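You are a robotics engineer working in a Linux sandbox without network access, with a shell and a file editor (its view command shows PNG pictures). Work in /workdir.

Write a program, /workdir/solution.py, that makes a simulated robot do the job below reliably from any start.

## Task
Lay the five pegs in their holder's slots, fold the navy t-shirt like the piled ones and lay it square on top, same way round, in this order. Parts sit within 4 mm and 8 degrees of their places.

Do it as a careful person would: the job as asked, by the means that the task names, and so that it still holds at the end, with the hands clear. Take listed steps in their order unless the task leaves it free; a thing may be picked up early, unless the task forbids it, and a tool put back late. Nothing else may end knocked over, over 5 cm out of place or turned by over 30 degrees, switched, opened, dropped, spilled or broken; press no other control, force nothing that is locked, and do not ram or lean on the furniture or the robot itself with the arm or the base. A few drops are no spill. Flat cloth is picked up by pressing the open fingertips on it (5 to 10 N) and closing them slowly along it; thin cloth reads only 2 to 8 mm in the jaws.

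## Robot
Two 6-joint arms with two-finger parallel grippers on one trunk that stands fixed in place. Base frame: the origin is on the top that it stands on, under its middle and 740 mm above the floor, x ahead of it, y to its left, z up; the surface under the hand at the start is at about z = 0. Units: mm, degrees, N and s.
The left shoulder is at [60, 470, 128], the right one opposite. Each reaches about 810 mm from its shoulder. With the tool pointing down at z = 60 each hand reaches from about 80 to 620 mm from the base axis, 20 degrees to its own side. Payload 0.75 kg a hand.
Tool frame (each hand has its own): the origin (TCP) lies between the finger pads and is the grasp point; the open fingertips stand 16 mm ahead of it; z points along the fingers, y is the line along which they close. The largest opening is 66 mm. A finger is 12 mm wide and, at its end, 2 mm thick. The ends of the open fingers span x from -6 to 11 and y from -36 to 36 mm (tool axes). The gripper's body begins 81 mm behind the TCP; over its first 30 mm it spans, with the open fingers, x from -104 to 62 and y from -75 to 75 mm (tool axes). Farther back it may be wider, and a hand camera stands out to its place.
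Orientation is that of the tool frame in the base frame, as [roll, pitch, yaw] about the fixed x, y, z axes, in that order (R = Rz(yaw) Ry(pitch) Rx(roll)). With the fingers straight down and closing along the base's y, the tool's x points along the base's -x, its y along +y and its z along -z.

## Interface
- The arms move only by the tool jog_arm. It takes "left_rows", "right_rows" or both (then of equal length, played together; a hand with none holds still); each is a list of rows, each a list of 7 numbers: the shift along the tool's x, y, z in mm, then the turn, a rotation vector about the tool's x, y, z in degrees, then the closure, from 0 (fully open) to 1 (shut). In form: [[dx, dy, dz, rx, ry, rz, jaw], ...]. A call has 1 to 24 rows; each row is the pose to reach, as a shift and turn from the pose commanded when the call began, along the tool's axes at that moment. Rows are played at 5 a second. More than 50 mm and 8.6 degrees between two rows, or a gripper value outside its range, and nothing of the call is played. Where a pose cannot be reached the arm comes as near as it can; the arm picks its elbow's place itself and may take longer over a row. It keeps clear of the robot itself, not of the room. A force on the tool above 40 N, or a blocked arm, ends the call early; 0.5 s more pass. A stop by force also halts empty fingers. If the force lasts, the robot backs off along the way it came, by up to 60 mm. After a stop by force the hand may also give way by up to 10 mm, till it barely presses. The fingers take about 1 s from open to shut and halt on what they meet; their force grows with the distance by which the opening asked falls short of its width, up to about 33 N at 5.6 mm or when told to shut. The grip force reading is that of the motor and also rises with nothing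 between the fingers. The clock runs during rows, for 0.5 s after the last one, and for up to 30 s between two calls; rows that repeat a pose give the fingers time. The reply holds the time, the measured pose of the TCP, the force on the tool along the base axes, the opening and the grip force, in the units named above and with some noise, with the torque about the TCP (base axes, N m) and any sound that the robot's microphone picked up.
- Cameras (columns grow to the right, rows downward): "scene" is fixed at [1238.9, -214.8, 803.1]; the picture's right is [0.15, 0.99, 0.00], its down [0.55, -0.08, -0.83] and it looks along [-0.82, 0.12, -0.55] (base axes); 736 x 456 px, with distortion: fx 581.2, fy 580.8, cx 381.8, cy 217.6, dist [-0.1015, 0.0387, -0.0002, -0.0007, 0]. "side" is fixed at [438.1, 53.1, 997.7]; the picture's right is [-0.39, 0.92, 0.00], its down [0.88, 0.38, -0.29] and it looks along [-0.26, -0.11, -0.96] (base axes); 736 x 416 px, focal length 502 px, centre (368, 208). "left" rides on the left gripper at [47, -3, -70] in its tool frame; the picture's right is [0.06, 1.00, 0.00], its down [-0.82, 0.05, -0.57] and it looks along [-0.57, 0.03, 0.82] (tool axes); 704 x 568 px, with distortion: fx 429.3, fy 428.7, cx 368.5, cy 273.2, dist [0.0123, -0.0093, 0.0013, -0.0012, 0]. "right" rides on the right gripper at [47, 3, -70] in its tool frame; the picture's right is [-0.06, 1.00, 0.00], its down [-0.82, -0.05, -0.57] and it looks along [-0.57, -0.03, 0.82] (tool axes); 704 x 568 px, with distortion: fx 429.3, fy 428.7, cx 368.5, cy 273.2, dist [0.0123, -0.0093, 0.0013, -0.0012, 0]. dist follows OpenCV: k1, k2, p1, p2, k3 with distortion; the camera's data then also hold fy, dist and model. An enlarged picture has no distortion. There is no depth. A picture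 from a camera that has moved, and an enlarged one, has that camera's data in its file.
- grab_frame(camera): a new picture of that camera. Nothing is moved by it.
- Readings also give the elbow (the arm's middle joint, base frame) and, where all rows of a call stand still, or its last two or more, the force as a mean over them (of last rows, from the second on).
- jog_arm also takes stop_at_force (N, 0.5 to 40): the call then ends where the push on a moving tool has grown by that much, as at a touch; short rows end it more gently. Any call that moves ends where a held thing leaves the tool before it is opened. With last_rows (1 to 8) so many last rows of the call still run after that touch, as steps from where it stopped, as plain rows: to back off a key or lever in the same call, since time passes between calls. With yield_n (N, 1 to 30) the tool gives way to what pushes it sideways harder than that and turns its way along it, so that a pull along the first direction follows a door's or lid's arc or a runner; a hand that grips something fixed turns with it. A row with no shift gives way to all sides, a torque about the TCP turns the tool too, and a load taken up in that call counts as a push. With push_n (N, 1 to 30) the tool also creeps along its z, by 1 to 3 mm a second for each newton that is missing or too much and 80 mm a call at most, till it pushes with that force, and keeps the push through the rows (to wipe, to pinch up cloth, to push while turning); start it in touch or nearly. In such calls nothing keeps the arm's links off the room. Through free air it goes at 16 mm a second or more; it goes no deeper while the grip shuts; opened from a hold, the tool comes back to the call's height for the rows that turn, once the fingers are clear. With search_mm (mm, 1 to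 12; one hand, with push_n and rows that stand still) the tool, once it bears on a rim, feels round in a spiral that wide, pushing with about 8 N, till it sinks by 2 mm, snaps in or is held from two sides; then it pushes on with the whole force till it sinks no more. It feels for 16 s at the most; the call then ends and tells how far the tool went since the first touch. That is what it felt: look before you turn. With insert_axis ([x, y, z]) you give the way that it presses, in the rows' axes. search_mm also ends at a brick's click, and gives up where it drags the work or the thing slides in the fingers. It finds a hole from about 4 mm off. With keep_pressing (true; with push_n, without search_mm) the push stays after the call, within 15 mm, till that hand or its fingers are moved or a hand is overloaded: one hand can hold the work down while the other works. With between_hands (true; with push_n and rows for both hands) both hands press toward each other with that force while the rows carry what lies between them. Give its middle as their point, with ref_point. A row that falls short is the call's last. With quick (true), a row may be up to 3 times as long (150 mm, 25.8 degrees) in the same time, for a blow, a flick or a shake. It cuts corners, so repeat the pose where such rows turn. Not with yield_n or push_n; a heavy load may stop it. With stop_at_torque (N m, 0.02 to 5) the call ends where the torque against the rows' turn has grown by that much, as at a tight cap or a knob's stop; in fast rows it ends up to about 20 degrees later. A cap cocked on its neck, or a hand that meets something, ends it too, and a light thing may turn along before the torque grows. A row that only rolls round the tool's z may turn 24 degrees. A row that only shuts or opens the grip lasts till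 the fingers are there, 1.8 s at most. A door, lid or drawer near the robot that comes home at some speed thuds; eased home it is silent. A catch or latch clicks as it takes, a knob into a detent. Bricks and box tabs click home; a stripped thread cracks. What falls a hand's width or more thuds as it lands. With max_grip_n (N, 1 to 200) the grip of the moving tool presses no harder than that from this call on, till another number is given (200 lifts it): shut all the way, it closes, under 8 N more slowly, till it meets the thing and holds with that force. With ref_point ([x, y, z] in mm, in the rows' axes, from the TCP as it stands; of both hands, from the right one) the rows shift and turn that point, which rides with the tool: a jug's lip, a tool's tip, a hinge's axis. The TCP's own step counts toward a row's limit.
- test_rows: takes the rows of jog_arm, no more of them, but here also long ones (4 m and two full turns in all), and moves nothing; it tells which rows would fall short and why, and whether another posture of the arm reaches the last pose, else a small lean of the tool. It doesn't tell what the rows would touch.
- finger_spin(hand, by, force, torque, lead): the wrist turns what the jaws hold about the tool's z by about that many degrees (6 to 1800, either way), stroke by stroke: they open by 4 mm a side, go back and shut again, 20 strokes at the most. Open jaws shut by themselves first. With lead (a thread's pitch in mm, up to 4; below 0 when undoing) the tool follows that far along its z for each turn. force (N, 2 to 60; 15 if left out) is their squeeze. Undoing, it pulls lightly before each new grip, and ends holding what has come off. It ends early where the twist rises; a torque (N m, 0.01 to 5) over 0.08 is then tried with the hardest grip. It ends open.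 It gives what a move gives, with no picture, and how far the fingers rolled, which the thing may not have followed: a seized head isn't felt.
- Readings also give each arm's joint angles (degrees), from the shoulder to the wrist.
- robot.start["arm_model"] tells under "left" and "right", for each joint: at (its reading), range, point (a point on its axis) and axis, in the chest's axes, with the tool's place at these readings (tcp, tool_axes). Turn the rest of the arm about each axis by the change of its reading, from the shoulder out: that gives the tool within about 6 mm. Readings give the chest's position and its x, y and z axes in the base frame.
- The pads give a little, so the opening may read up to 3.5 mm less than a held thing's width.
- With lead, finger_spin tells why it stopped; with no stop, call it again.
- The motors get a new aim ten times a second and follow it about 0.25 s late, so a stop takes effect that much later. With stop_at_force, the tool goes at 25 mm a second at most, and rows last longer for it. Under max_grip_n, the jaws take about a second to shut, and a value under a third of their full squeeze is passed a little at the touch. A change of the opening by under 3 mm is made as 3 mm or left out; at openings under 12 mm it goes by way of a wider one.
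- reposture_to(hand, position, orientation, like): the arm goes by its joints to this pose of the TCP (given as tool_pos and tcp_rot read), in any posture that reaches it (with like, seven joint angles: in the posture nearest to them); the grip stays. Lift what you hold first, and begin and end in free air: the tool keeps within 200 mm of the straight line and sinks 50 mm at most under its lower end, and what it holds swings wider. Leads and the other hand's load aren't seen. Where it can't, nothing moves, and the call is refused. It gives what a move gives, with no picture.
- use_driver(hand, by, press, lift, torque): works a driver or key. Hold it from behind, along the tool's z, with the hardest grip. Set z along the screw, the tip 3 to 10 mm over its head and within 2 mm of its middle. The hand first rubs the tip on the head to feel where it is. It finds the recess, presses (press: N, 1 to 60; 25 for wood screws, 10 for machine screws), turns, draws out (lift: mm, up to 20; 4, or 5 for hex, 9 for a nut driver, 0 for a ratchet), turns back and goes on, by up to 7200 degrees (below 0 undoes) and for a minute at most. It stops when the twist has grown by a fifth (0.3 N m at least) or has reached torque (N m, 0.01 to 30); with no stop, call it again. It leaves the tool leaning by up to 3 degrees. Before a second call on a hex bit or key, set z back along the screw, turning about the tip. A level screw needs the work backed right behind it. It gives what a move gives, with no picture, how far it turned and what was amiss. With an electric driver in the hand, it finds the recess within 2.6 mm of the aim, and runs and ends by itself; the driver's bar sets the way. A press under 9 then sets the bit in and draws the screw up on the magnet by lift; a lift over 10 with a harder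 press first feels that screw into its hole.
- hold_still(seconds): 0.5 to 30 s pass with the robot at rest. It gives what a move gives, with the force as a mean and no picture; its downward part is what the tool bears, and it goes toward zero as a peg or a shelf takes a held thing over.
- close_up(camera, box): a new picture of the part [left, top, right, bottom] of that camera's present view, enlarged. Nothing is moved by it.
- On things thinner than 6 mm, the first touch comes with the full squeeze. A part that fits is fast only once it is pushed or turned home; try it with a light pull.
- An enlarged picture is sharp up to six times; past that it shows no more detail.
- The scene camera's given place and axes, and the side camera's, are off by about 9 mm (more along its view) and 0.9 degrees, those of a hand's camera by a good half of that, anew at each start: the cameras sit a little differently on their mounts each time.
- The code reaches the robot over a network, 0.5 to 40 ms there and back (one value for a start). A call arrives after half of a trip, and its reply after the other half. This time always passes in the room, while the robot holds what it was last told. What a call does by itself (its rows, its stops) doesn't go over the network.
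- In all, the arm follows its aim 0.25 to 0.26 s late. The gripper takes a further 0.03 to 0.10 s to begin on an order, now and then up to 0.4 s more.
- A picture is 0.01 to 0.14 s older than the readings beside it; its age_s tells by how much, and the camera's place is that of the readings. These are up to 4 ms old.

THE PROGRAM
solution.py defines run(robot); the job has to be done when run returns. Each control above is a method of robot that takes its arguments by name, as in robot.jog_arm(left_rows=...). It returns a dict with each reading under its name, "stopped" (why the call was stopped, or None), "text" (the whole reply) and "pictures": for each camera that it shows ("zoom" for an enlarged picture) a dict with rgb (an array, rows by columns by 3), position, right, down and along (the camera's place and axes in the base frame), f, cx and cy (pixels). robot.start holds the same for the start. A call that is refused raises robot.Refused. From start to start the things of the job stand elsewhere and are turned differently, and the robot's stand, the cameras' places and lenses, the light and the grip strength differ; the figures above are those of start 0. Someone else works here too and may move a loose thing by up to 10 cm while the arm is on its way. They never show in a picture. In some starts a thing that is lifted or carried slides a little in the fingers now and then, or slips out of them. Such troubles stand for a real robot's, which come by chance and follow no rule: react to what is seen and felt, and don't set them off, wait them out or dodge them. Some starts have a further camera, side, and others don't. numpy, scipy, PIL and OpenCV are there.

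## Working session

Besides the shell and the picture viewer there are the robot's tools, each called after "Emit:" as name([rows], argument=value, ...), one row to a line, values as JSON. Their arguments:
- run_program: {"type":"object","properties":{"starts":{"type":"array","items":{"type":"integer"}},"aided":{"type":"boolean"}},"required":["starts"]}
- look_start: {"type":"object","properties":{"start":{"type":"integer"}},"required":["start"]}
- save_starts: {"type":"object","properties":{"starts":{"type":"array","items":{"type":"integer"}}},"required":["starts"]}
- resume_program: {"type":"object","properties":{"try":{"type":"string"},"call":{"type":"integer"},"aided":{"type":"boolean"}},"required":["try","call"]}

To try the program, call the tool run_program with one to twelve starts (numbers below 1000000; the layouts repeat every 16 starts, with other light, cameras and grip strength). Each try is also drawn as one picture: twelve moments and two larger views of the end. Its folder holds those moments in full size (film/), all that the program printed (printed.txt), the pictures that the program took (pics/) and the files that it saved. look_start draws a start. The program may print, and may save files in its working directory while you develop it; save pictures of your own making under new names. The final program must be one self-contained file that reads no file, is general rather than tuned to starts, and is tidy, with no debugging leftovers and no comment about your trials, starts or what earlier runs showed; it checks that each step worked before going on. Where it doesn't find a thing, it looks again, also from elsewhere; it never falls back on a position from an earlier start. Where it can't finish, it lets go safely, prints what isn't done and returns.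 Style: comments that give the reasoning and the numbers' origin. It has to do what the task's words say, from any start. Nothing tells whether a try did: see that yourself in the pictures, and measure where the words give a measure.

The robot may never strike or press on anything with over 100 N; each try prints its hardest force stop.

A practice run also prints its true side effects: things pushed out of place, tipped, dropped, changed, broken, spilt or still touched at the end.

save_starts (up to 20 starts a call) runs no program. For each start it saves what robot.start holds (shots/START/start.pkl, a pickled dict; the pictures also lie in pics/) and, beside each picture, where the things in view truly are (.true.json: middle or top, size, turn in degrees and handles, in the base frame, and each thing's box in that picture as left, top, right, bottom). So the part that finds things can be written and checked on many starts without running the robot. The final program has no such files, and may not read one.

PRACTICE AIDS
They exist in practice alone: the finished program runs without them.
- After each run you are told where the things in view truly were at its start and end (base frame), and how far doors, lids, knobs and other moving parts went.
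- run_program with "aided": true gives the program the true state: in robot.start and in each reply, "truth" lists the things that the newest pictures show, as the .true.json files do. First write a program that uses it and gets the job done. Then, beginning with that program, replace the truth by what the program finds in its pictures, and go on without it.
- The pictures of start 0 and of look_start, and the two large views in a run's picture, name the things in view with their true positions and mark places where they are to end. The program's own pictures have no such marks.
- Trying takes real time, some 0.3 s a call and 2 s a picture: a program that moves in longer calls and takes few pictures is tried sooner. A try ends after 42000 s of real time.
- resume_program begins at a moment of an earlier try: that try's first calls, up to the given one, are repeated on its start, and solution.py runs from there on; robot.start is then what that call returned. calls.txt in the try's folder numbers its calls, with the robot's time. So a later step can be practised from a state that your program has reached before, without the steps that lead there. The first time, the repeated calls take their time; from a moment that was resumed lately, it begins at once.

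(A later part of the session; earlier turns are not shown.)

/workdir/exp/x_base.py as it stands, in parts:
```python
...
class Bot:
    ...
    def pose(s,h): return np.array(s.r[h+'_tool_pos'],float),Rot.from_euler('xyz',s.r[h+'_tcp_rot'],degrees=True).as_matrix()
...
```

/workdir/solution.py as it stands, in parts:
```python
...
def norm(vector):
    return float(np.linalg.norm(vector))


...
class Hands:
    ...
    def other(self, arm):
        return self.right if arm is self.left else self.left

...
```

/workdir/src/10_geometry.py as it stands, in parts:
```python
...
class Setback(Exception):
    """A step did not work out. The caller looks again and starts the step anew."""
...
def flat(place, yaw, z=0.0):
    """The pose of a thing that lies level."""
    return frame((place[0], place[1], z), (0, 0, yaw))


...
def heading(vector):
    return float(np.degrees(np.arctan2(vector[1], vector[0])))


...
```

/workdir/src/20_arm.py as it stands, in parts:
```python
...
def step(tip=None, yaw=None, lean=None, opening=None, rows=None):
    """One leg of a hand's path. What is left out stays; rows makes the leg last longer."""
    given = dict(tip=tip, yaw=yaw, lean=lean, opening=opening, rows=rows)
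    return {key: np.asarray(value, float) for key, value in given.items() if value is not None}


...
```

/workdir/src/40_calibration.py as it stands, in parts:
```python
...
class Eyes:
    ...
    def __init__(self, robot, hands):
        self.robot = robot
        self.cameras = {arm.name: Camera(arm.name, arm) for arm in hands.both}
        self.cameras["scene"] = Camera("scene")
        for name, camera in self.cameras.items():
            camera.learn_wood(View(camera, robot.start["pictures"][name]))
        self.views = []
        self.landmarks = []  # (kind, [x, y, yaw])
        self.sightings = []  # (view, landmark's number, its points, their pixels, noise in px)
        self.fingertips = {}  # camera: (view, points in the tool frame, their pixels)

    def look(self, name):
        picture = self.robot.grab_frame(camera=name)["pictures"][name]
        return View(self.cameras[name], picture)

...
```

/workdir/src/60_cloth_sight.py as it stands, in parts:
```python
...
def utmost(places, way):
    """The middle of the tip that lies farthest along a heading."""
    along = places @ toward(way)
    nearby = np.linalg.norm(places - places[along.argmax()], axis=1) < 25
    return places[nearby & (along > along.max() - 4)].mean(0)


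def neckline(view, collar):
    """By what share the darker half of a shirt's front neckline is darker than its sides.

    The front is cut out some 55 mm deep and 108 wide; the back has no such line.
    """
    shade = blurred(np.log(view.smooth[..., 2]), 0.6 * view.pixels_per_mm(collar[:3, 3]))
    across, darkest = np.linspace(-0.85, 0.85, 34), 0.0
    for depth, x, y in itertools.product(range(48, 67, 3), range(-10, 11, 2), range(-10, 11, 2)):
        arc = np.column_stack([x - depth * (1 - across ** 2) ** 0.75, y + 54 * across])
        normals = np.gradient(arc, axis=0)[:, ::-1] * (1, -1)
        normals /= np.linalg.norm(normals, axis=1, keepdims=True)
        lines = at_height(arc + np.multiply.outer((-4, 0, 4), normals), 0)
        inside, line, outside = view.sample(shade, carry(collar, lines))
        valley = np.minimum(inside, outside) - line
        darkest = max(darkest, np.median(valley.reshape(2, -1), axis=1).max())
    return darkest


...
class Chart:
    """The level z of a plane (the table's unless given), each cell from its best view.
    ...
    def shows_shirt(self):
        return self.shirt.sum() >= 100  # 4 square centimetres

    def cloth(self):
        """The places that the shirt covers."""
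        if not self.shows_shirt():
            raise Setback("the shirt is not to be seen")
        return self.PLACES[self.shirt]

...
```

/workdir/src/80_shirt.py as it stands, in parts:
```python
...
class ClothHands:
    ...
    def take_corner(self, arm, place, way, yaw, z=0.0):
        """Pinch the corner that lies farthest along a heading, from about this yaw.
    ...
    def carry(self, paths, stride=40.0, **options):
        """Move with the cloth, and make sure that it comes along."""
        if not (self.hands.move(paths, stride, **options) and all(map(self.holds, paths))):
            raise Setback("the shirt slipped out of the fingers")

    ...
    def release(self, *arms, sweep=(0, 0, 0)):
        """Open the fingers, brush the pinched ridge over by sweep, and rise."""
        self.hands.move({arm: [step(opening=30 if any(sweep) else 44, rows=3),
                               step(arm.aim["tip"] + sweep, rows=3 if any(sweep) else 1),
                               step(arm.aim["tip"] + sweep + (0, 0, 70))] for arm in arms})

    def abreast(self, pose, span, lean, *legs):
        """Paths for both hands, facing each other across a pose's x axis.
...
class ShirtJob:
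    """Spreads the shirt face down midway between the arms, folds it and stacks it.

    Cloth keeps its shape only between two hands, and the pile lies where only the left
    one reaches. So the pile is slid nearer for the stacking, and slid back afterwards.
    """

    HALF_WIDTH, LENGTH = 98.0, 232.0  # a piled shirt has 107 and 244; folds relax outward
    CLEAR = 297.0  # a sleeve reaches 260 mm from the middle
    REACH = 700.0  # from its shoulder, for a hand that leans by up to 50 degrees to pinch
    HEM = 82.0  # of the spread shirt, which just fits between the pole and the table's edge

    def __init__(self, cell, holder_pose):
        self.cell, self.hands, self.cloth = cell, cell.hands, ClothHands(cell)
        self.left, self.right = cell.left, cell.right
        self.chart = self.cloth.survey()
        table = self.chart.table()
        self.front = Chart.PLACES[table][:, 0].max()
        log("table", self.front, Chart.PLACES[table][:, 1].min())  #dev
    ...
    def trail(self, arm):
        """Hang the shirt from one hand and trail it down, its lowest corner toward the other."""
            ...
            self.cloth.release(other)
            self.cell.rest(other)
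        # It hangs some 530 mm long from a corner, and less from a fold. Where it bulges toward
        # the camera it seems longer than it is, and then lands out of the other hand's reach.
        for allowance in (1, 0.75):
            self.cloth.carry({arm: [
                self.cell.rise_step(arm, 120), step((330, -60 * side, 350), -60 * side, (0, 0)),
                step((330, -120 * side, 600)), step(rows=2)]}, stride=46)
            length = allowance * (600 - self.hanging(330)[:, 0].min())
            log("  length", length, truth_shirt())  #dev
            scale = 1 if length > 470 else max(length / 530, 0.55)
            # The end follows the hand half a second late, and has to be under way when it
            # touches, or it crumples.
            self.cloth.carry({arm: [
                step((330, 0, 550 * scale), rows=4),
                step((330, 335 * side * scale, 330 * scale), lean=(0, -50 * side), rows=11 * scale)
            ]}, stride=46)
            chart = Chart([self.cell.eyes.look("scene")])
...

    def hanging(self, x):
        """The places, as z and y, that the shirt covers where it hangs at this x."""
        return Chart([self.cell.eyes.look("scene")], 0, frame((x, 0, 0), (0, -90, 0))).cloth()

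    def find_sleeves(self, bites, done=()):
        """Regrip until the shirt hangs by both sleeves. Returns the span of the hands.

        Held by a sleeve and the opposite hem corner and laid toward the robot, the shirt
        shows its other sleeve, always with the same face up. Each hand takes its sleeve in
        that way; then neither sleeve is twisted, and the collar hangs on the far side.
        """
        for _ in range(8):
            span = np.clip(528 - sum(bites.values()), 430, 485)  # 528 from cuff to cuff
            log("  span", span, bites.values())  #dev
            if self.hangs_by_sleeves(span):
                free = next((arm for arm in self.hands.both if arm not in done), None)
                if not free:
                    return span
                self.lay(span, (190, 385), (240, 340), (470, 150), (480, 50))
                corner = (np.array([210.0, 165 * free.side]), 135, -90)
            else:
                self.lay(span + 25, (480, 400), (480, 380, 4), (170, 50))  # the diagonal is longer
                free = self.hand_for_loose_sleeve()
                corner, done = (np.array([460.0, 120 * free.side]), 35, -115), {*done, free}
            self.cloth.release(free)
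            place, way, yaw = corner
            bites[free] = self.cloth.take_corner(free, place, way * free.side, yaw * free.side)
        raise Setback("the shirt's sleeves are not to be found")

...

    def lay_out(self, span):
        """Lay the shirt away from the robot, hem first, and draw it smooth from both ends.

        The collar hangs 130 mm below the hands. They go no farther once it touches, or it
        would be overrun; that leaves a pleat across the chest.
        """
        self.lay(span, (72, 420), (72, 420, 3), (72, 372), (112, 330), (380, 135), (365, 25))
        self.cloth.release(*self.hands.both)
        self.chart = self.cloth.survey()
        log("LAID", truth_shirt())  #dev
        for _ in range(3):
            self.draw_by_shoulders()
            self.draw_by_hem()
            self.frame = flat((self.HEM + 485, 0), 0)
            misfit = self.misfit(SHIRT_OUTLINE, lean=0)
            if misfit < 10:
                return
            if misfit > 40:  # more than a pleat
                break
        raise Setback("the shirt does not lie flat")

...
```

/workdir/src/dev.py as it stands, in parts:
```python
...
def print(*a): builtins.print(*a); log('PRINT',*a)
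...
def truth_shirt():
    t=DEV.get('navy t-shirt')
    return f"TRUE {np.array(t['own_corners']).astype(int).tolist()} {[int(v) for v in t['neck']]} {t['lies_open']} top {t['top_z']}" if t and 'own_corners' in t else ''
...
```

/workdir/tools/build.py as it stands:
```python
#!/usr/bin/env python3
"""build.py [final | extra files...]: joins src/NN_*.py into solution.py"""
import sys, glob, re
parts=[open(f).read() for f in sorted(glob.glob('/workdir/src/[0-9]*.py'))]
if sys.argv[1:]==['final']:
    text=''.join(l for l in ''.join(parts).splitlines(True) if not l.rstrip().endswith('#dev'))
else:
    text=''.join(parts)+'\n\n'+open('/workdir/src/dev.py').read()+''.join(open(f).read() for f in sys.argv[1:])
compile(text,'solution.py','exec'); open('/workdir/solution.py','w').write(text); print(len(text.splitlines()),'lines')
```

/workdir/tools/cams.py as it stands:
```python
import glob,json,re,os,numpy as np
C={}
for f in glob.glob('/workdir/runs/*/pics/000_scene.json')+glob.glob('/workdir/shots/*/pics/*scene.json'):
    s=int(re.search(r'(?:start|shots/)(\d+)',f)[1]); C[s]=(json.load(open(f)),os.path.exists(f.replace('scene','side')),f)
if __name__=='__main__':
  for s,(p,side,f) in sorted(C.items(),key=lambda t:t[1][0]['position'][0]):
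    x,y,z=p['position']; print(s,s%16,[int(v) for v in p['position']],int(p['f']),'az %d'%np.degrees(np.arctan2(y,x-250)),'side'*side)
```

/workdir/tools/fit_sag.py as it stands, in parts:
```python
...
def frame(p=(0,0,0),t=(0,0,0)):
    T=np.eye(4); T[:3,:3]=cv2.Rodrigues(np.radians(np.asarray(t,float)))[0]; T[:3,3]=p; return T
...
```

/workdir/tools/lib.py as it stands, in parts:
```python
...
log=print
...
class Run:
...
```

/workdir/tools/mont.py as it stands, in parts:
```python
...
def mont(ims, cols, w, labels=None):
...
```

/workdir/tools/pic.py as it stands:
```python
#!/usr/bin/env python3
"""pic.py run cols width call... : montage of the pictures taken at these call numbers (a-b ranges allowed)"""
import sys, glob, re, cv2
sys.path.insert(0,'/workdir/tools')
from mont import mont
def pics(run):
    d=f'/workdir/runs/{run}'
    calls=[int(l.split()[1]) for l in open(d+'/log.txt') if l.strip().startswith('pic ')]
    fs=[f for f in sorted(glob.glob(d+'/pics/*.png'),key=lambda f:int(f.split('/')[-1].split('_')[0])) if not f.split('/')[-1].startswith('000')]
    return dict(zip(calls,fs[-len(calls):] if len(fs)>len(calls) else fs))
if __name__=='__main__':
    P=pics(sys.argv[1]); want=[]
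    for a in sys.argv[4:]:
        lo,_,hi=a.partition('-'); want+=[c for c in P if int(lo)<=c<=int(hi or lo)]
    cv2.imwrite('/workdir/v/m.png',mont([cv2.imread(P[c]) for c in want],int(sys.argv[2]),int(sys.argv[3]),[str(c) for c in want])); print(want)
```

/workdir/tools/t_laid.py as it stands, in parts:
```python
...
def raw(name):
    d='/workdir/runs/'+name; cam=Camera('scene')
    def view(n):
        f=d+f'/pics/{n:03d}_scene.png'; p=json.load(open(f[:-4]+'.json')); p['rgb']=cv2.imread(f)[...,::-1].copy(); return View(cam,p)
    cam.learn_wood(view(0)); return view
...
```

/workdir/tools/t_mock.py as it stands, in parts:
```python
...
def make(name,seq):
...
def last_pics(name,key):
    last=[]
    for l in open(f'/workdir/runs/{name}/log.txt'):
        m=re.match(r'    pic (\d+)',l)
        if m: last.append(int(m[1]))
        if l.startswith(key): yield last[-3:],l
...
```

View /workdir/v/m.png

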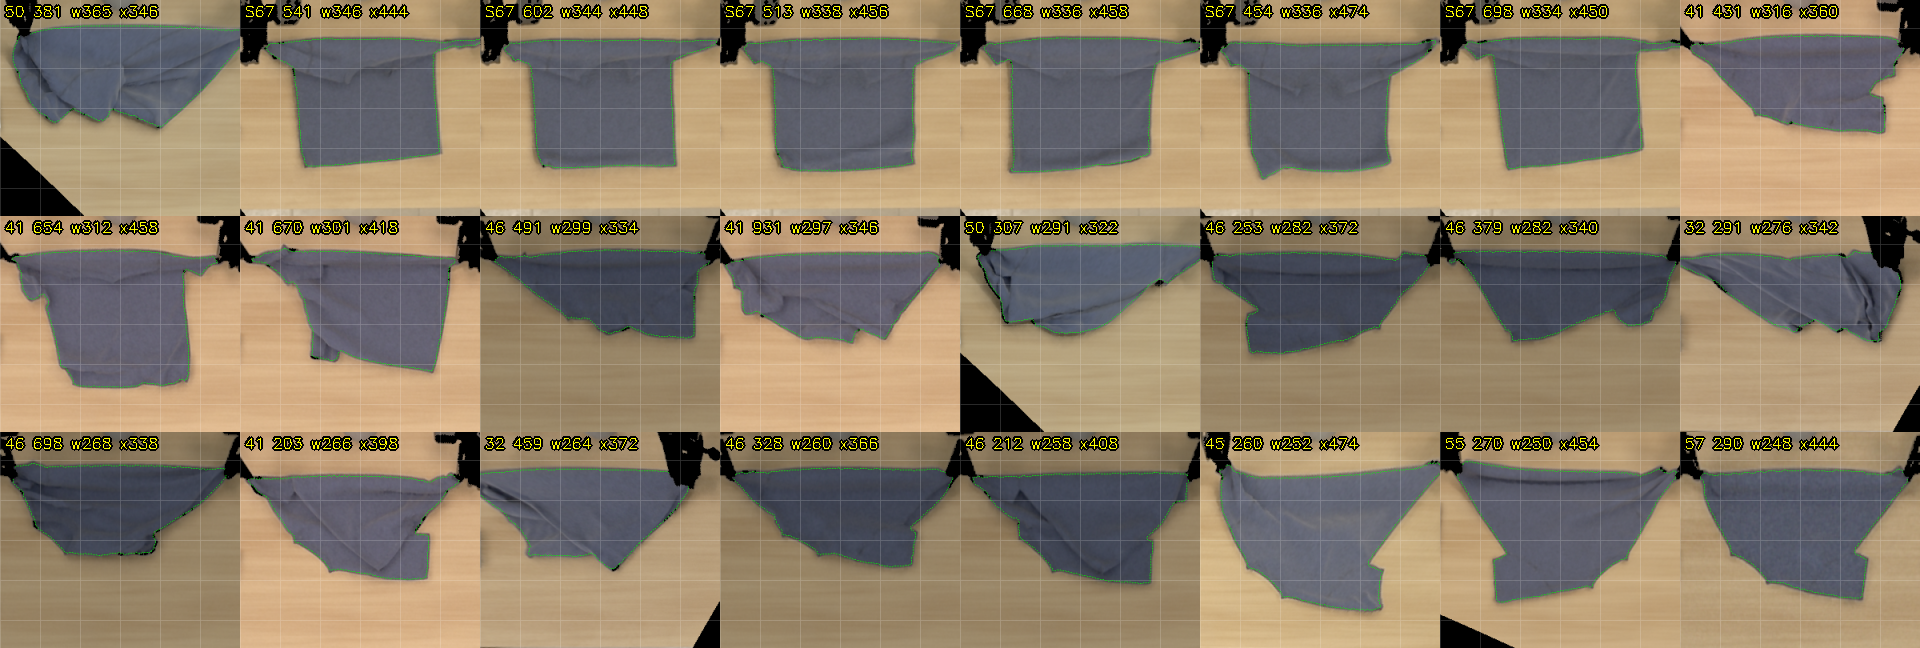

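```bash
cd /workdir; cat > tools/t_len.py <<'EOF'
exec(open('/workdir/tools/t_laid.py').read().split("v=raw(")[0])
def lengths(v,side):
    place=np.array([330,-120*side]); out=[]
    for yaw in (0,heading(v.pose[:2,3]-place)):
        c=Chart([v],0,flat(place,yaw)@frame(turn=(0,-90,0))); out.append(int(600-c.cloth()[:,0].min()) if c.shows_shirt() else -1)
    return out+[int(yaw)]
v=raw('073_start67')
for n,s,t in ((245,-1,'short'),(250,-1,'short'),(266,1,'ok'),(302,-1,'short'),(307,-1,'short'),(323,1,'short'),(328,1,'short'),(344,-1,'short'),(349,-1,'short'),(365,1,'ok'),(418,1,'short'),(423,1,'ok'),(571,-1,'ok'),(639,1,'ok'),(735,1,'ok')): print(67,n,t,lengths(v(n),s),utmost(Chart([v(n+2)]).cloth(),-90*s))
rows=[]
for run in sorted(glob.glob('/workdir/runs/06[89]_*')+glob.glob('/workdir/runs/07[01]_*')):
    name=os.path.basename(run); P=pics(name); r=Run(name,'room'); last=None; pend=None
    if len(glob.glob(run+'/pics/*.png'))<50: continue
    for l in open(run+'/log.txt'):
        m=re.match(r'    pic (\d+)',l)
        if m: last=int(m[1])
        if l.startswith('  length') and last in P and 'scene' in P[last]: pend=last
        if l.startswith('  corner'): side=-1 if 'left' in l else 1
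        if pend and l.startswith(('  chord','PRINT')):
            rows.append((int(float(l.split()[1])) if 'chord' in l else 0,name[-2:],*lengths(r.view(P[pend]),side))); pend=None
print('; '.join('%d s%s %d>%d a%d'%r for r in sorted(rows)))
EOF
time python3 tools/t_len.py
```

```text
67 245 short [570, 322, -71] [ 250.4 -231.2]
67 250 short [570, 322, -71] [ 338.  -139.5]
67 266 ok [570, 570, -58] [406.2  47.1]
67 302 short [570, 508, -71] [ 320.3 -251.1]
67 307 short [570, 526, -71] [ 325.  -123.1]
67 323 short [570, 404, -58] [244.7 369.7]
67 328 short [570, 410, -58] [309.1 193.2]
67 344 short [502, 220, -71] [ 313.9 -201.3]
67 349 short [570, 312, -71] [301.1 -63.4]
67 365 ok [570, 570, -58] [361.   49.1]
67 418 short [570, 410, -58] [311.7 263.4]
67 423 ok [570, 570, -58] [285.4 -78.6]
67 571 ok [570, 482, -71] [297.5 -37.1]
67 639 ok [570, 570, -58] [309.3  25.3]
67 735 ok [570, 570, -58] [292.7   5.8]
0 s32 570>470 a73; 0 s46 444>440 a-10; 0 s46 480>480 a-10; 0 s46 534>518 a-10; 0 s46 542>532 a-10; 238 s46 356>356 a-10; 268 s46 418>394 a12; 277 s51 444>396 a42; 290 s28 394>404 a14; 292 s48 346>340 a-36; 299 s50 334>356 a-51; 304 s33 342>342 a15; 313 s35 422>362 a-64; 329 s35 354>420 a-56; 339 s51 430>392 a58; 346 s46 570>570 a12; 347 s46 512>502 a-10; 361 s50 506>470 a-36; 369 s41 430>404 a21; 373 s33 492>490 a36; 377 s46 562>520 a12; 379 s28 554>522 a43; 380 s46 570>570 a12; 384 s46 564>556 a12; 384 s51 554>570 a42; 393 s33 440>464 a15; 395 s35 570>510 a-56; 395 s46 532>540 a-10; 396 s45 416>422 a-41; 397 s46 508>496 a-10; 398 s28 550>544 a14; 400 s38 526>526 a2; 400 s46 504>500 a12; 401 s35 570>430 a-64; 405 s28 570>570 a14; 405 s32 570>506 a73; 406 s46 550>532 a-10; 408 s38 548>546 a2; 408 s44 570>552 a-40; 409 s46 570>568 a-10; 410 s38 570>570 a24; 414 s46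 562>542 a-10; 415 s41 570>554 a40; 415 s43 526>526 a1; 415 s50 538>536 a-36; 416 s33 548>544 a36; 416 s41 570>494 a40; 416 s48 570>570 a-12; 416 s50 566>532 a-36; 417 s41 558>524 a40; 418 s32 570>562 a66; 418 s32 570>570 a66; 418 s41 570>512 a40; 418 s43 534>536 a1; 418 s46 488>468 a-10; 418 s46 570>570 a-10; 419 s46 570>570 a-10; 420 s50 462>428 a-51; 422 s41 570>570 a21; 422 s51 486>416 a58; 423 s32 570>570 a66; 423 s41 570>570 a40; 423 s45 544>526 a-41; 423 s46 508>498 a-10; 424 s50 454>414 a-51; 425 s41 564>570 a21; 426 s46 434>440 a12; 427 s49 548>560 a17; 429 s38 502>502 a2; 430 s31 514>508 a-24; 436 s32 570>570 a66; 436 s55 570>570 a-41; 437 s35 570>528 a-64; 438 s31 570>554 a-24; 441 s41 500>466 a40; 441 s44 570>568 a-40; 441 s51 570>570 a42; 442 s41 448>418 a40; 445 s46 570>570 a-10; 448 s41 570>570 a21; 449 s42 570>556 a-37; 449 s57 570>570 a-12; 450 s57 570>570 a-12; 451 s45 466>450 a-41; 457 s50 570>542 a-51; 462 s28 570>570 a43; 465 s35 558>498 a-64; 467 s46 570>570 a-10; 468 s28 512>526 a14
real	0m13.611s
user	0m10.826s
sys	0m3.398s
```

```bash
cd /workdir; python3 - <<'EOF'
p='src/80_shirt.py'; s=open(p).read()
def rep(a,b):
    global s
    assert s.count(a)==1,a
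    s=s.replace(a,b)
rep('''            length = allowance * (600 - self.hanging(330)[:, 0].min())
''','''            facing = heading(self.cell.eyes.scene_place - arm.tip)
            length = allowance * (600 - self.hanging(arm.tip, facing).min())
''')
rep('''    def hanging(self, x):
        """The places, as z and y, that the shirt covers where it hangs at this x."""
        return Chart([self.cell.eyes.look("scene")], 0, frame((x, 0, 0), (0, -90, 0))).cloth()
''','''    def hanging(self, place, facing):
        """The height of each cell that the shirt covers in an upright plane through a place."""
        plane = flat(place, facing) @ frame(turn=(0, -90, 0))
        return Chart([self.cell.eyes.look("scene")], 0, plane).cloth()[:, 0]
''')
a=s.index('''            if self.hangs_by_sleeves(span):'''); b=s.index('''    def lay_out(self, span):''')
s=s[:a]+'''            free = None if self.hangs_by_sleeves(span) else self.hand_for_loose_sleeve(span)
            if free:
                corner, done = (np.array([460.0, 120 * free.side]), 35, -115), {*done, free}
            else:
                free = next((arm for arm in self.hands.both if arm not in done), None)
                if not free:
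                    return span
                self.lay(span, (190, 385), (240, 340), (470, 150), (480, 50))
                corner = (np.array([210.0, 165 * free.side]), 135, -90)
            self.cloth.release(free)
            place, way, yaw = corner
            bites[free] = self.cloth.take_corner(free, place, way * free.side, yaw * free.side)
        raise Setback("the shirt's sleeves are not to be found")

    def lay(self, span, *legs):
        """Carry the shirt between the hands, midway between the arms."""
        self.cloth.carry(self.cloth.abreast(np.eye(4), span, (0, 30), *legs), stride=43)

    def hang(self, span):
        x, z = self.HANG
        self.cloth.carry({arm: [step(arm.tip + (0, 0, 40))] for arm in self.hands.both})
        self.lay(span, (x + 40, z), (x, z), (x, z, 2))

    def hangs_by_sleeves(self, span):
        """Stretch the shirt between the hands. True if its shape shows them at both sleeves.

        Then it is 340 mm wide down to the hem, and seems less while it swings. From a diagonal
        it tapers toward the free sleeve, and rolled up it ends some 100 mm higher.
        """
        self.hang(span)
        for _ in range(2):
            self.lay(span, (*self.HANG, 2))
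            heights = self.hanging((self.HANG[0], 0), 0)
            width = end_width(heights)
            log("HANG", round(width), heights.min(), truth_shirt())  #dev
            if not 230 <= width <= 280:
                break
        return width > 280 and heights.min() < 130

    def hand_for_loose_sleeve(self, span):
        """Lay the shirt toward the robot. If no sleeve is loose after all, hang it up again.

        A sleeve lands at x = 460 on its own hand's side, a hem corner just across the middle.
        A shirt that is wound round the line between the hands lands shorter. No regrip along
        that line unwinds it, but hanging by its loose end does.
        """
        self.lay(span + 25, (480, 400), (480, 380, 4), (170, 50))  # the diagonal is longer
        places = Chart([self.cell.eyes.look("scene")]).cloth()
        x, y = utmost(places, 0)
        log("  loose end", x, y, truth_shirt())  #dev
        if x < 420:
            self.cloth.release(*self.hands.both)
            self.lead = (self.left if (y > 0) == (abs(y) > 100) else self.right, 0)
            raise Setback("the shirt hangs rolled up")
        # Sleeve and shoulder are 250 mm wide at most. Anything wider is the whole hem, which
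        # a camera far to the side saw edge-on while it hung.
        if end_width(-places[:, 0]) > 285:
            self.hang(span)
            return None
        return self.left if y > 0 else self.right

'''+s[b:]
rep('''    HEM = 82.0''','''    HANG = (250, 420)  # x and z of the hands; the hem hangs 370 mm below the sleeves
    HEM = 82.0''')
open(p,'w').write(s)
p='src/60_cloth_sight.py'; s=open(p).read()
rep('''def neckline(view, collar):''','''def end_width(rows):
    """A shape's width 50 mm from its low end, given the row (in mm) of each of its cells."""
    return Chart.CELL * np.mean([(rows == rows.min() + depth).sum() for depth in (40, 50, 60)])


def neckline(view, collar):''')
open(p,'w').write(s)
p='src/40_calibration.py'; s=open(p).read()
rep('''        self.views = []
''','''        self.scene_place = np.array(robot.start["pictures"]["scene"]["position"], float)
        self.views = []
''')
open(p,'w').write(s)
EOF
python3 tools/build.py final && python3 tools/lint.py all
cat > tools/t_mock2.py <<'EOF'
exec(open('/workdir/tools/t_laid.py').read().split("v=raw(")[0])
exec(open('/workdir/tools/t_mock.py').read().split("first=next")[0])
first=next(last_pics('071_start46','table'))[0]
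cell=make('071_start46',first); job=ShirtJob(cell,np.eye(4)); job.pile.pose=flat((330,500),0)
v=raw('073_start67'); cell.eyes.scene_place=v(0).pose[:3,3]
it=iter([323,325,423,425, 438,440,452,454,495,497,509,511,513]); cell.eyes.look=lambda n:(lambda k:(print('look',k),v(k))[1])(next(it))
for a in cell.hands.both: a.aim['opening']=np.array(0.)
job.trail(cell.left)
def tc(arm,*a): print('take',arm.name,a); arm.aim['opening']=np.array(0.); return 28
job.cloth.take_corner=tc; tc(cell.right)
print(job.find_sleeves({cell.left:28,cell.right:28}))
# the hang test on all recorded hangs
out=[]
for run in sorted(glob.glob('/workdir/runs/069_*')+glob.glob('/workdir/runs/07[01]_*')):
    name=os.path.basename(run); P=pics(name); r=Run(name,'room')
    for L,l in last_pics(name,'HANG'):
        if int(l.split()[1])>255:
            cell.eyes.look=lambda n:r.view(P[L[-1]]); h=job.hanging((250,0),0); out.append((int(l.split()[1]),round(end_width(h)),int(h.min()),name[-2:]))
print(sorted(out))
EOF
python3 tools/t_mock2.py | grep -v "^    right"; python3 - <<'EOF'
import glob,os,cv2,sys
sys.path.insert(0,'/workdir/tools'); from mont import mont
F=[f for f in sorted(glob.glob('/workdir/runs/073_start70/pics/*.png')) if 425<=int(os.path.basename(f)[:3])<=490 and 'right' not in f]
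cv2.imwrite('/workdir/v/m.png',mont([cv2.imread(f) for f in F],5,380,[os.path.basename(f) for f in F]))
EOF
```

```text
2365 lines
    left 16 [335. 225. 360.] True
    left 24 [ 330. -120.  600.] True
    left 1 [ 330. -120.  600.] True
look 323
    left 23 [330. 268. 264.] True
look 325
    left 24 [ 330. -120.  600.] False
    left 2 [ 330. -120.  600.] True
look 423
    left 23 [330.  270.2 266.2] True
look 425
take right ()
    left 2 [327.9 270.8 312.6] True
    left 17 [250. 236. 420.] True
    left 2 [250. 236. 420.] True
look 438
    left 21 [170.  248.5  50. ] True
look 440
take right (array([ 460., -120.]), -35, 115)
    left 2 [169.3 247.4  89.8] True
    left 12 [250. 236. 420.] True
    left 2 [250. 236. 420.] True
look 452
    left 21 [170.  248.5  50. ] True
look 454
    left 2 [169.3 247.4  89.8] True
    left 12 [250. 236. 420.] True
    left 14 [480. 236.  50.] True
    left 6 [480. 236. 120.] True
take left (array([210., 165.]), 135, -90)
    left 2 [484.5 234.5 178.1] True
    left 12 [250. 236. 420.] True
    left 2 [250. 236. 420.] True
look 495
    left 21 [170.  248.5  50. ] True
look 497
    left 6 [170.  248.5 120. ] True
take left (array([460., 120.]), 35, -115)
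    left 2 [173.9 244.5 170.5] True
    left 12 [250. 236. 420.] True
    left 2 [250. 236. 420.] True
look 509
    left 2 [250. 236. 420.] True
look 511
    left 21 [170.  248.5  50. ] True
look 513
    left 2 [169.3 247.4  89.8] True
    left 12 [250. 236. 420.] True
472
[(258, 258, 30, '41'), (258, 258, 100, '42'), (265, 265, 82, '55'), (268, 268, 108, '48'), (269, 269, 96, '48'), (270, 270, 98, '55'), (272, 272, 168, '49'), (272, 272, 186, '35'), (276, 276, 62, '45'), (276, 276, 94, '32'), (279, 279, 174, '41'), (305, 305, 58, '51'), (305, 305, 180, '35'), (311, 311, 50, '31'), (311, 311, 76, '46'), (312, 312, 70, '41'), (313, 313, 56, '31'), (313, 313, 66, '38'), (313, 313, 184, '28'), (314, 314, 30, '55'), (314, 314, 142, '32'), (315, 315, 68, '51'), (315, 315, 130, '28'), (315, 315, 164, '46'), (316, 316, 50, '33'), (317, 317, 78, '46'), (318, 318, 62, '41'), (319, 319, 70, '41'), (319, 319, 70, '45'), (323, 323, 54, '50'), (323, 323, 112, '46'), (324, 324, 82, '41'), (325, 325, 30, '55'), (325, 325, 56, '48'), (325, 325, 64, '33'), (326, 326, 62, '28'), (326, 326, 64, '57'), (326, 326, 72, '45'), (327, 327, 40, '41'), (327, 327, 46, '42'), (327, 327, 50, '46'), (327, 327, 52, '49'), (327, 327, 58, '33'), (327, 327, 68, '38'), (328, 328, 84, '45'), (329, 329, 40, '41'), (330, 330, 76, '44'), (331, 331, 34, '42'), (331, 331, 38, '41'), (331, 331, 64, '43'), (332, 332, 48, '48'), (332, 332, 94, '50'), (333, 333, 56, '55'), (333, 333, 58, '44'), (333, 333, 72, '49'), (333, 333, 76, '57'), (335, 335, 56, '49'), (335, 335, 64, '41'), (335, 335, 68, '43'), (336, 336, 54, '28'), (337, 337, 52, '41'), (337, 337, 60, '50'), (338, 338, 58, '38'), (339, 339, 54, '28'), (339, 339, 60, '28'), (339, 339, 68, '45'), (339, 339, 80, '38'), (342, 342, 62, '42'), (346, 346, 56, '50'),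 (348, 348, 40, '28'), (354, 354, 64, '35'), (359, 359, 62, '35')]
```

View /workdir/v/m.png

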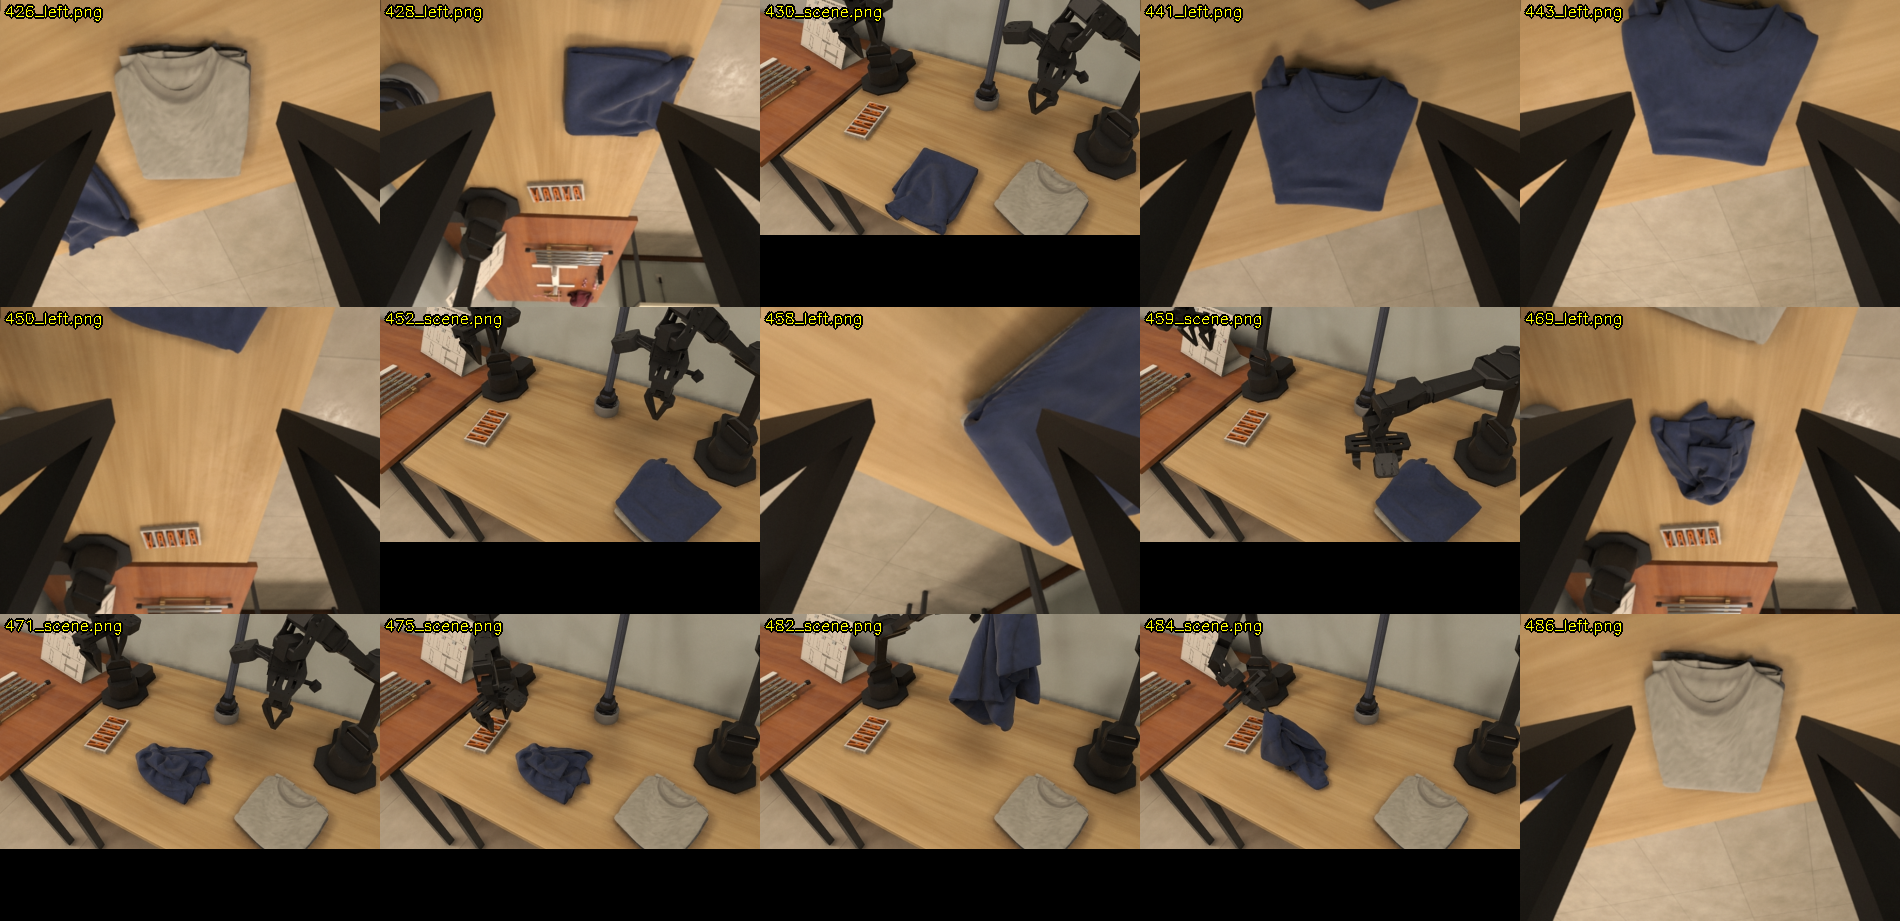

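Emit:
save_starts(starts=[120,121,122,123,124,125,126,127,128,129,130,131,132,133,134,135,136,137,138,139])

```text
shots/120: start.pkl, pics/000_scene.true.json, pics/000_right.true.json, pics/000_left.true.json, pics/000_side.true.json
shots/121: start.pkl, pics/000_scene.true.json, pics/000_right.true.json, pics/000_left.true.json, pics/000_side.true.json
shots/122: start.pkl, pics/000_scene.true.json, pics/000_right.true.json, pics/000_left.true.json, pics/000_side.true.json
shots/123: start.pkl, pics/000_scene.true.json, pics/000_right.true.json, pics/000_left.true.json, pics/000_side.true.json
shots/124: start.pkl, pics/000_scene.true.json, pics/000_right.true.json, pics/000_left.true.json, pics/000_side.true.json
shots/125: start.pkl, pics/000_scene.true.json, pics/000_right.true.json, pics/000_left.true.json, pics/000_side.true.json
shots/126: start.pkl, pics/000_scene.true.json, pics/000_right.true.json, pics/000_left.true.json, pics/000_side.true.json
shots/127: start.pkl, pics/000_scene.true.json, pics/000_right.true.json, pics/000_left.true.json, pics/000_side.true.json
shots/128: start.pkl, pics/000_scene.true.json, pics/000_right.true.json, pics/000_left.true.json, pics/000_side.true.json
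shots/129: start.pkl, pics/000_scene.true.json, pics/000_right.true.json, pics/000_left.true.json, pics/000_side.true.json
shots/130: start.pkl, pics/000_scene.true.json, pics/000_right.true.json, pics/000_left.true.json, pics/000_side.true.json
shots/131: start.pkl, pics/000_scene.true.json, pics/000_right.true.json, pics/000_left.true.json, pics/000_side.true.json
shots/132: start.pkl, pics/000_scene.true.json, pics/000_right.true.json, pics/000_left.true.json, pics/000_side.true.json
shots/133: start.pkl, pics/000_scene.true.json, pics/000_right.true.json, pics/000_left.true.json, pics/000_side.true.json
shots/134: start.pkl, pics/000_scene.true.json, pics/000_right.true.json, pics/000_left.true.json, pics/000_side.true.json
shots/135: start.pkl, pics/000_scene.true.json, pics/000_right.true.json, pics/000_left.true.json, pics/000_side.true.json
shots/136: start.pkl, pics/000_scene.true.json, pics/000_right.true.json, pics/000_left.true.json, pics/000_side.true.json
shots/137: start.pkl, pics/000_scene.true.json, pics/000_right.true.json, pics/000_left.true.json, pics/000_side.true.json
shots/138: start.pkl, pics/000_scene.true.json, pics/000_right.true.json, pics/000_left.true.json, pics/000_side.true.json
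shots/139: start.pkl, pics/000_scene.true.json, pics/000_right.true.json, pics/000_left.true.json, pics/000_side.true.json
```

```bash
cd /workdir; python3 tools/cams.py | awk '$1>=100' | head -16; cp solution.py exp/final_074.py; cp -r src src_bak_074; md5sum solution.py; sed -n '/def trail/,/def lay_out/p' solution.py
```

```text
134 6 [615, -573, 1132] 581 az -57 side
132 4 [616, 366, 728] 545 az 45 side
106 10 [642, 411, 766] 462 az 46 side
133 5 [694, -691, 574] 457 az -57 side
113 1 [701, -217, 831] 562 az -25 side
108 12 [738, -273, 769] 500 az -29 side
131 3 [772, 377, 642] 479 az 35 side
126 14 [780, 38, 772] 470 az 4 side
137 9 [788, -92, 786] 512 az -9 side
128 0 [806, -374, 730] 522 az -33 side
102 6 [812, -278, 699] 441 az -26 side
135 7 [812, -854, 889] 581 az -56 side
124 12 [838, -269, 676] 516 az -24 side
119 7 [846, 303, 670] 491 az 26 side
109 13 [849, -567, 711] 457 az -43 side
127 15 [855, 290, 669] 452 az 25 side
6d315cc8b49b05c71f868bbcb3790b5b  solution.py
    def trail(self, arm):
        """Hang the shirt from one hand and trail it down, its lowest corner toward the other."""
        other, side = self.hands.other(arm), arm.side
        if self.cloth.holds(other):
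            self.cloth.release(other)
            self.cell.rest(other)
        # It hangs some 530 mm long from a corner, and less from a fold. Where it bulges toward
        # the camera it seems longer than it is, and then lands out of the other hand's reach.
        for allowance in (1, 0.75):
            self.cloth.carry({arm: [
                self.cell.rise_step(arm, 120), step((330, -60 * side, 350), -60 * side, (0, 0)),
                step((330, -120 * side, 600)), step(rows=2)]}, stride=46)
            facing = heading(self.cell.eyes.scene_place - arm.tip)
            length = allowance * (600 - self.hanging(arm.tip, facing).min())
            scale = 1 if length > 470 else max(length / 530, 0.55)
            # The end follows the hand half a second late, and has to be under way when it
            # touches, or it crumples.
            self.cloth.carry({arm: [
                step((330, 0, 550 * scale), rows=4),
                step((330, 335 * side * scale, 330 * scale), lean=(0, -50 * side), rows=11 * scale)
            ]}, stride=46)
            chart = Chart([self.cell.eyes.look("scene")])
            if norm(utmost(chart.cloth(), -90 * side) - other.shoulder[:2]) < self.REACH:
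                break
        self.pile.cover = None

        def in_the_way(corners):
            return self.CLEAR - corners.imag.min(-1)
        if arm is self.right and in_the_way(self.pile.corners_at(self.pile.pose)) > 12:
            self.pile.slide(in_the_way, chart.shirt)

    def hanging(self, place, facing):
        """The height of each cell that the shirt covers in an upright plane through a place."""
        plane = flat(place, facing) @ frame(turn=(0, -90, 0))
        return Chart([self.cell.eyes.look("scene")], 0, plane).cloth()[:, 0]

    def find_sleeves(self, bites, done=()):
        """Regrip until the shirt hangs by both sleeves. Returns the span of the hands.

        Held by a sleeve and the opposite hem corner and laid toward the robot, the shirt
        shows its other sleeve, always with the same face up. Each hand takes its sleeve in
        that way; then neither sleeve is twisted, and the collar hangs on the far side.
        """
        for _ in range(8):
            span = np.clip(528 - sum(bites.values()), 430, 485)  # 528 from cuff to cuff
            free = None if self.hangs_by_sleeves(span) else self.hand_for_loose_sleeve(span)
            if free:
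                corner, done = (np.array([460.0, 120 * free.side]), 35, -115), {*done, free}
            else:
                free = next((arm for arm in self.hands.both if arm not in done), None)
                if not free:
                    return span
                self.lay(span, (190, 385), (240, 340), (470, 150), (480, 50))
                corner = (np.array([210.0, 165 * free.side]), 135, -90)
            self.cloth.release(free)
            place, way, yaw = corner
            bites[free] = self.cloth.take_corner(free, place, way * free.side, yaw * free.side)
        raise Setback("the shirt's sleeves are not to be found")

    def lay(self, span, *legs):
        """Carry the shirt between the hands, midway between the arms."""
        self.cloth.carry(self.cloth.abreast(np.eye(4), span, (0, 30), *legs), stride=43)

    def hang(self, span):
        x, z = self.HANG
        self.cloth.carry({arm: [step(arm.tip + (0, 0, 40))] for arm in self.hands.both})
        self.lay(span, (x + 40, z), (x, z), (x, z, 2))

    def hangs_by_sleeves(self, span):
        """Stretch the shirt between the hands. True if its shape shows them at both sleeves.

        Then it is 340 mm wide down to the hem, and seems less while it swings. From a diagonal
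        it tapers toward the free sleeve, and rolled up it ends some 100 mm higher.
        """
        self.hang(span)
        for _ in range(2):
            self.lay(span, (*self.HANG, 2))
            heights = self.hanging((self.HANG[0], 0), 0)
            width = end_width(heights)
            if not 230 <= width <= 280:
                break
        return width > 280 and heights.min() < 130

    def hand_for_loose_sleeve(self, span):
        """Lay the shirt toward the robot. If no sleeve is loose after all, hang it up again.

        A sleeve lands at x = 460 on its own hand's side, a hem corner just across the middle.
        A shirt that is wound round the line between the hands lands shorter. No regrip along
        that line unwinds it, but hanging by its loose end does.
        """
        self.lay(span + 25, (480, 400), (480, 380, 4), (170, 50))  # the diagonal is longer
        places = Chart([self.cell.eyes.look("scene")]).cloth()
        x, y = utmost(places, 0)
        if x < 420:
            self.cloth.release(*self.hands.both)
            self.lead = (self.left if (y > 0) == (abs(y) > 100) else self.right, 0)
            raise Setback("the shirt hangs rolled up")
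        # Sleeve and shoulder are 250 mm wide at most. Anything wider is the whole hem, which
        # a camera far to the side saw edge-on while it hung.
        if end_width(-places[:, 0]) > 285:
            self.hang(span)
            return None
        return self.left if y > 0 else self.right

    def lay_out(self, span):
```

```bash
cd /workdir; python3 - <<'EOF'
p='src/80_shirt.py'; s=open(p).read()
a='''            if norm(utmost(chart.cloth(), -90 * side) - other.shoulder[:2]) < self.REACH:
                break
'''
b='''            if (chart.shows_shirt()
                    and norm(utmost(chart.cloth(), -90 * side) - other.shoulder[:2]) < self.REACH):
                break
'''
assert s.count(a)==1; open(p,'w').write(s.replace(a,b))
EOF
python3 tools/build.py final && python3 tools/lint.py all; python3 tools/t_mock2.py | grep -v "^    " | cut -c1-80 | tr '\n' ';'; cp solution.py exp/final_074.py; rm -r src_bak_074; cp -r src src_bak_074; md5sum solution.py
```

```text
2366 lines
look 323;look 325;look 423;look 425;take right ();look 438;look 440;take right (array([ 460., -120.]), -35, 115);look 452;look 454;take left (array([210., 165.]), 135, -90);look 495;look 497;take left (array([460., 120.]), 35, -115);look 509;look 511;look 513;472;[(258, 258, 30, '41'), (258, 258, 100, '42'), (265, 265, 82, '55'), (268, 268, 1;76b200db52089fcc13b7b5891831f72d  solution.py
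```

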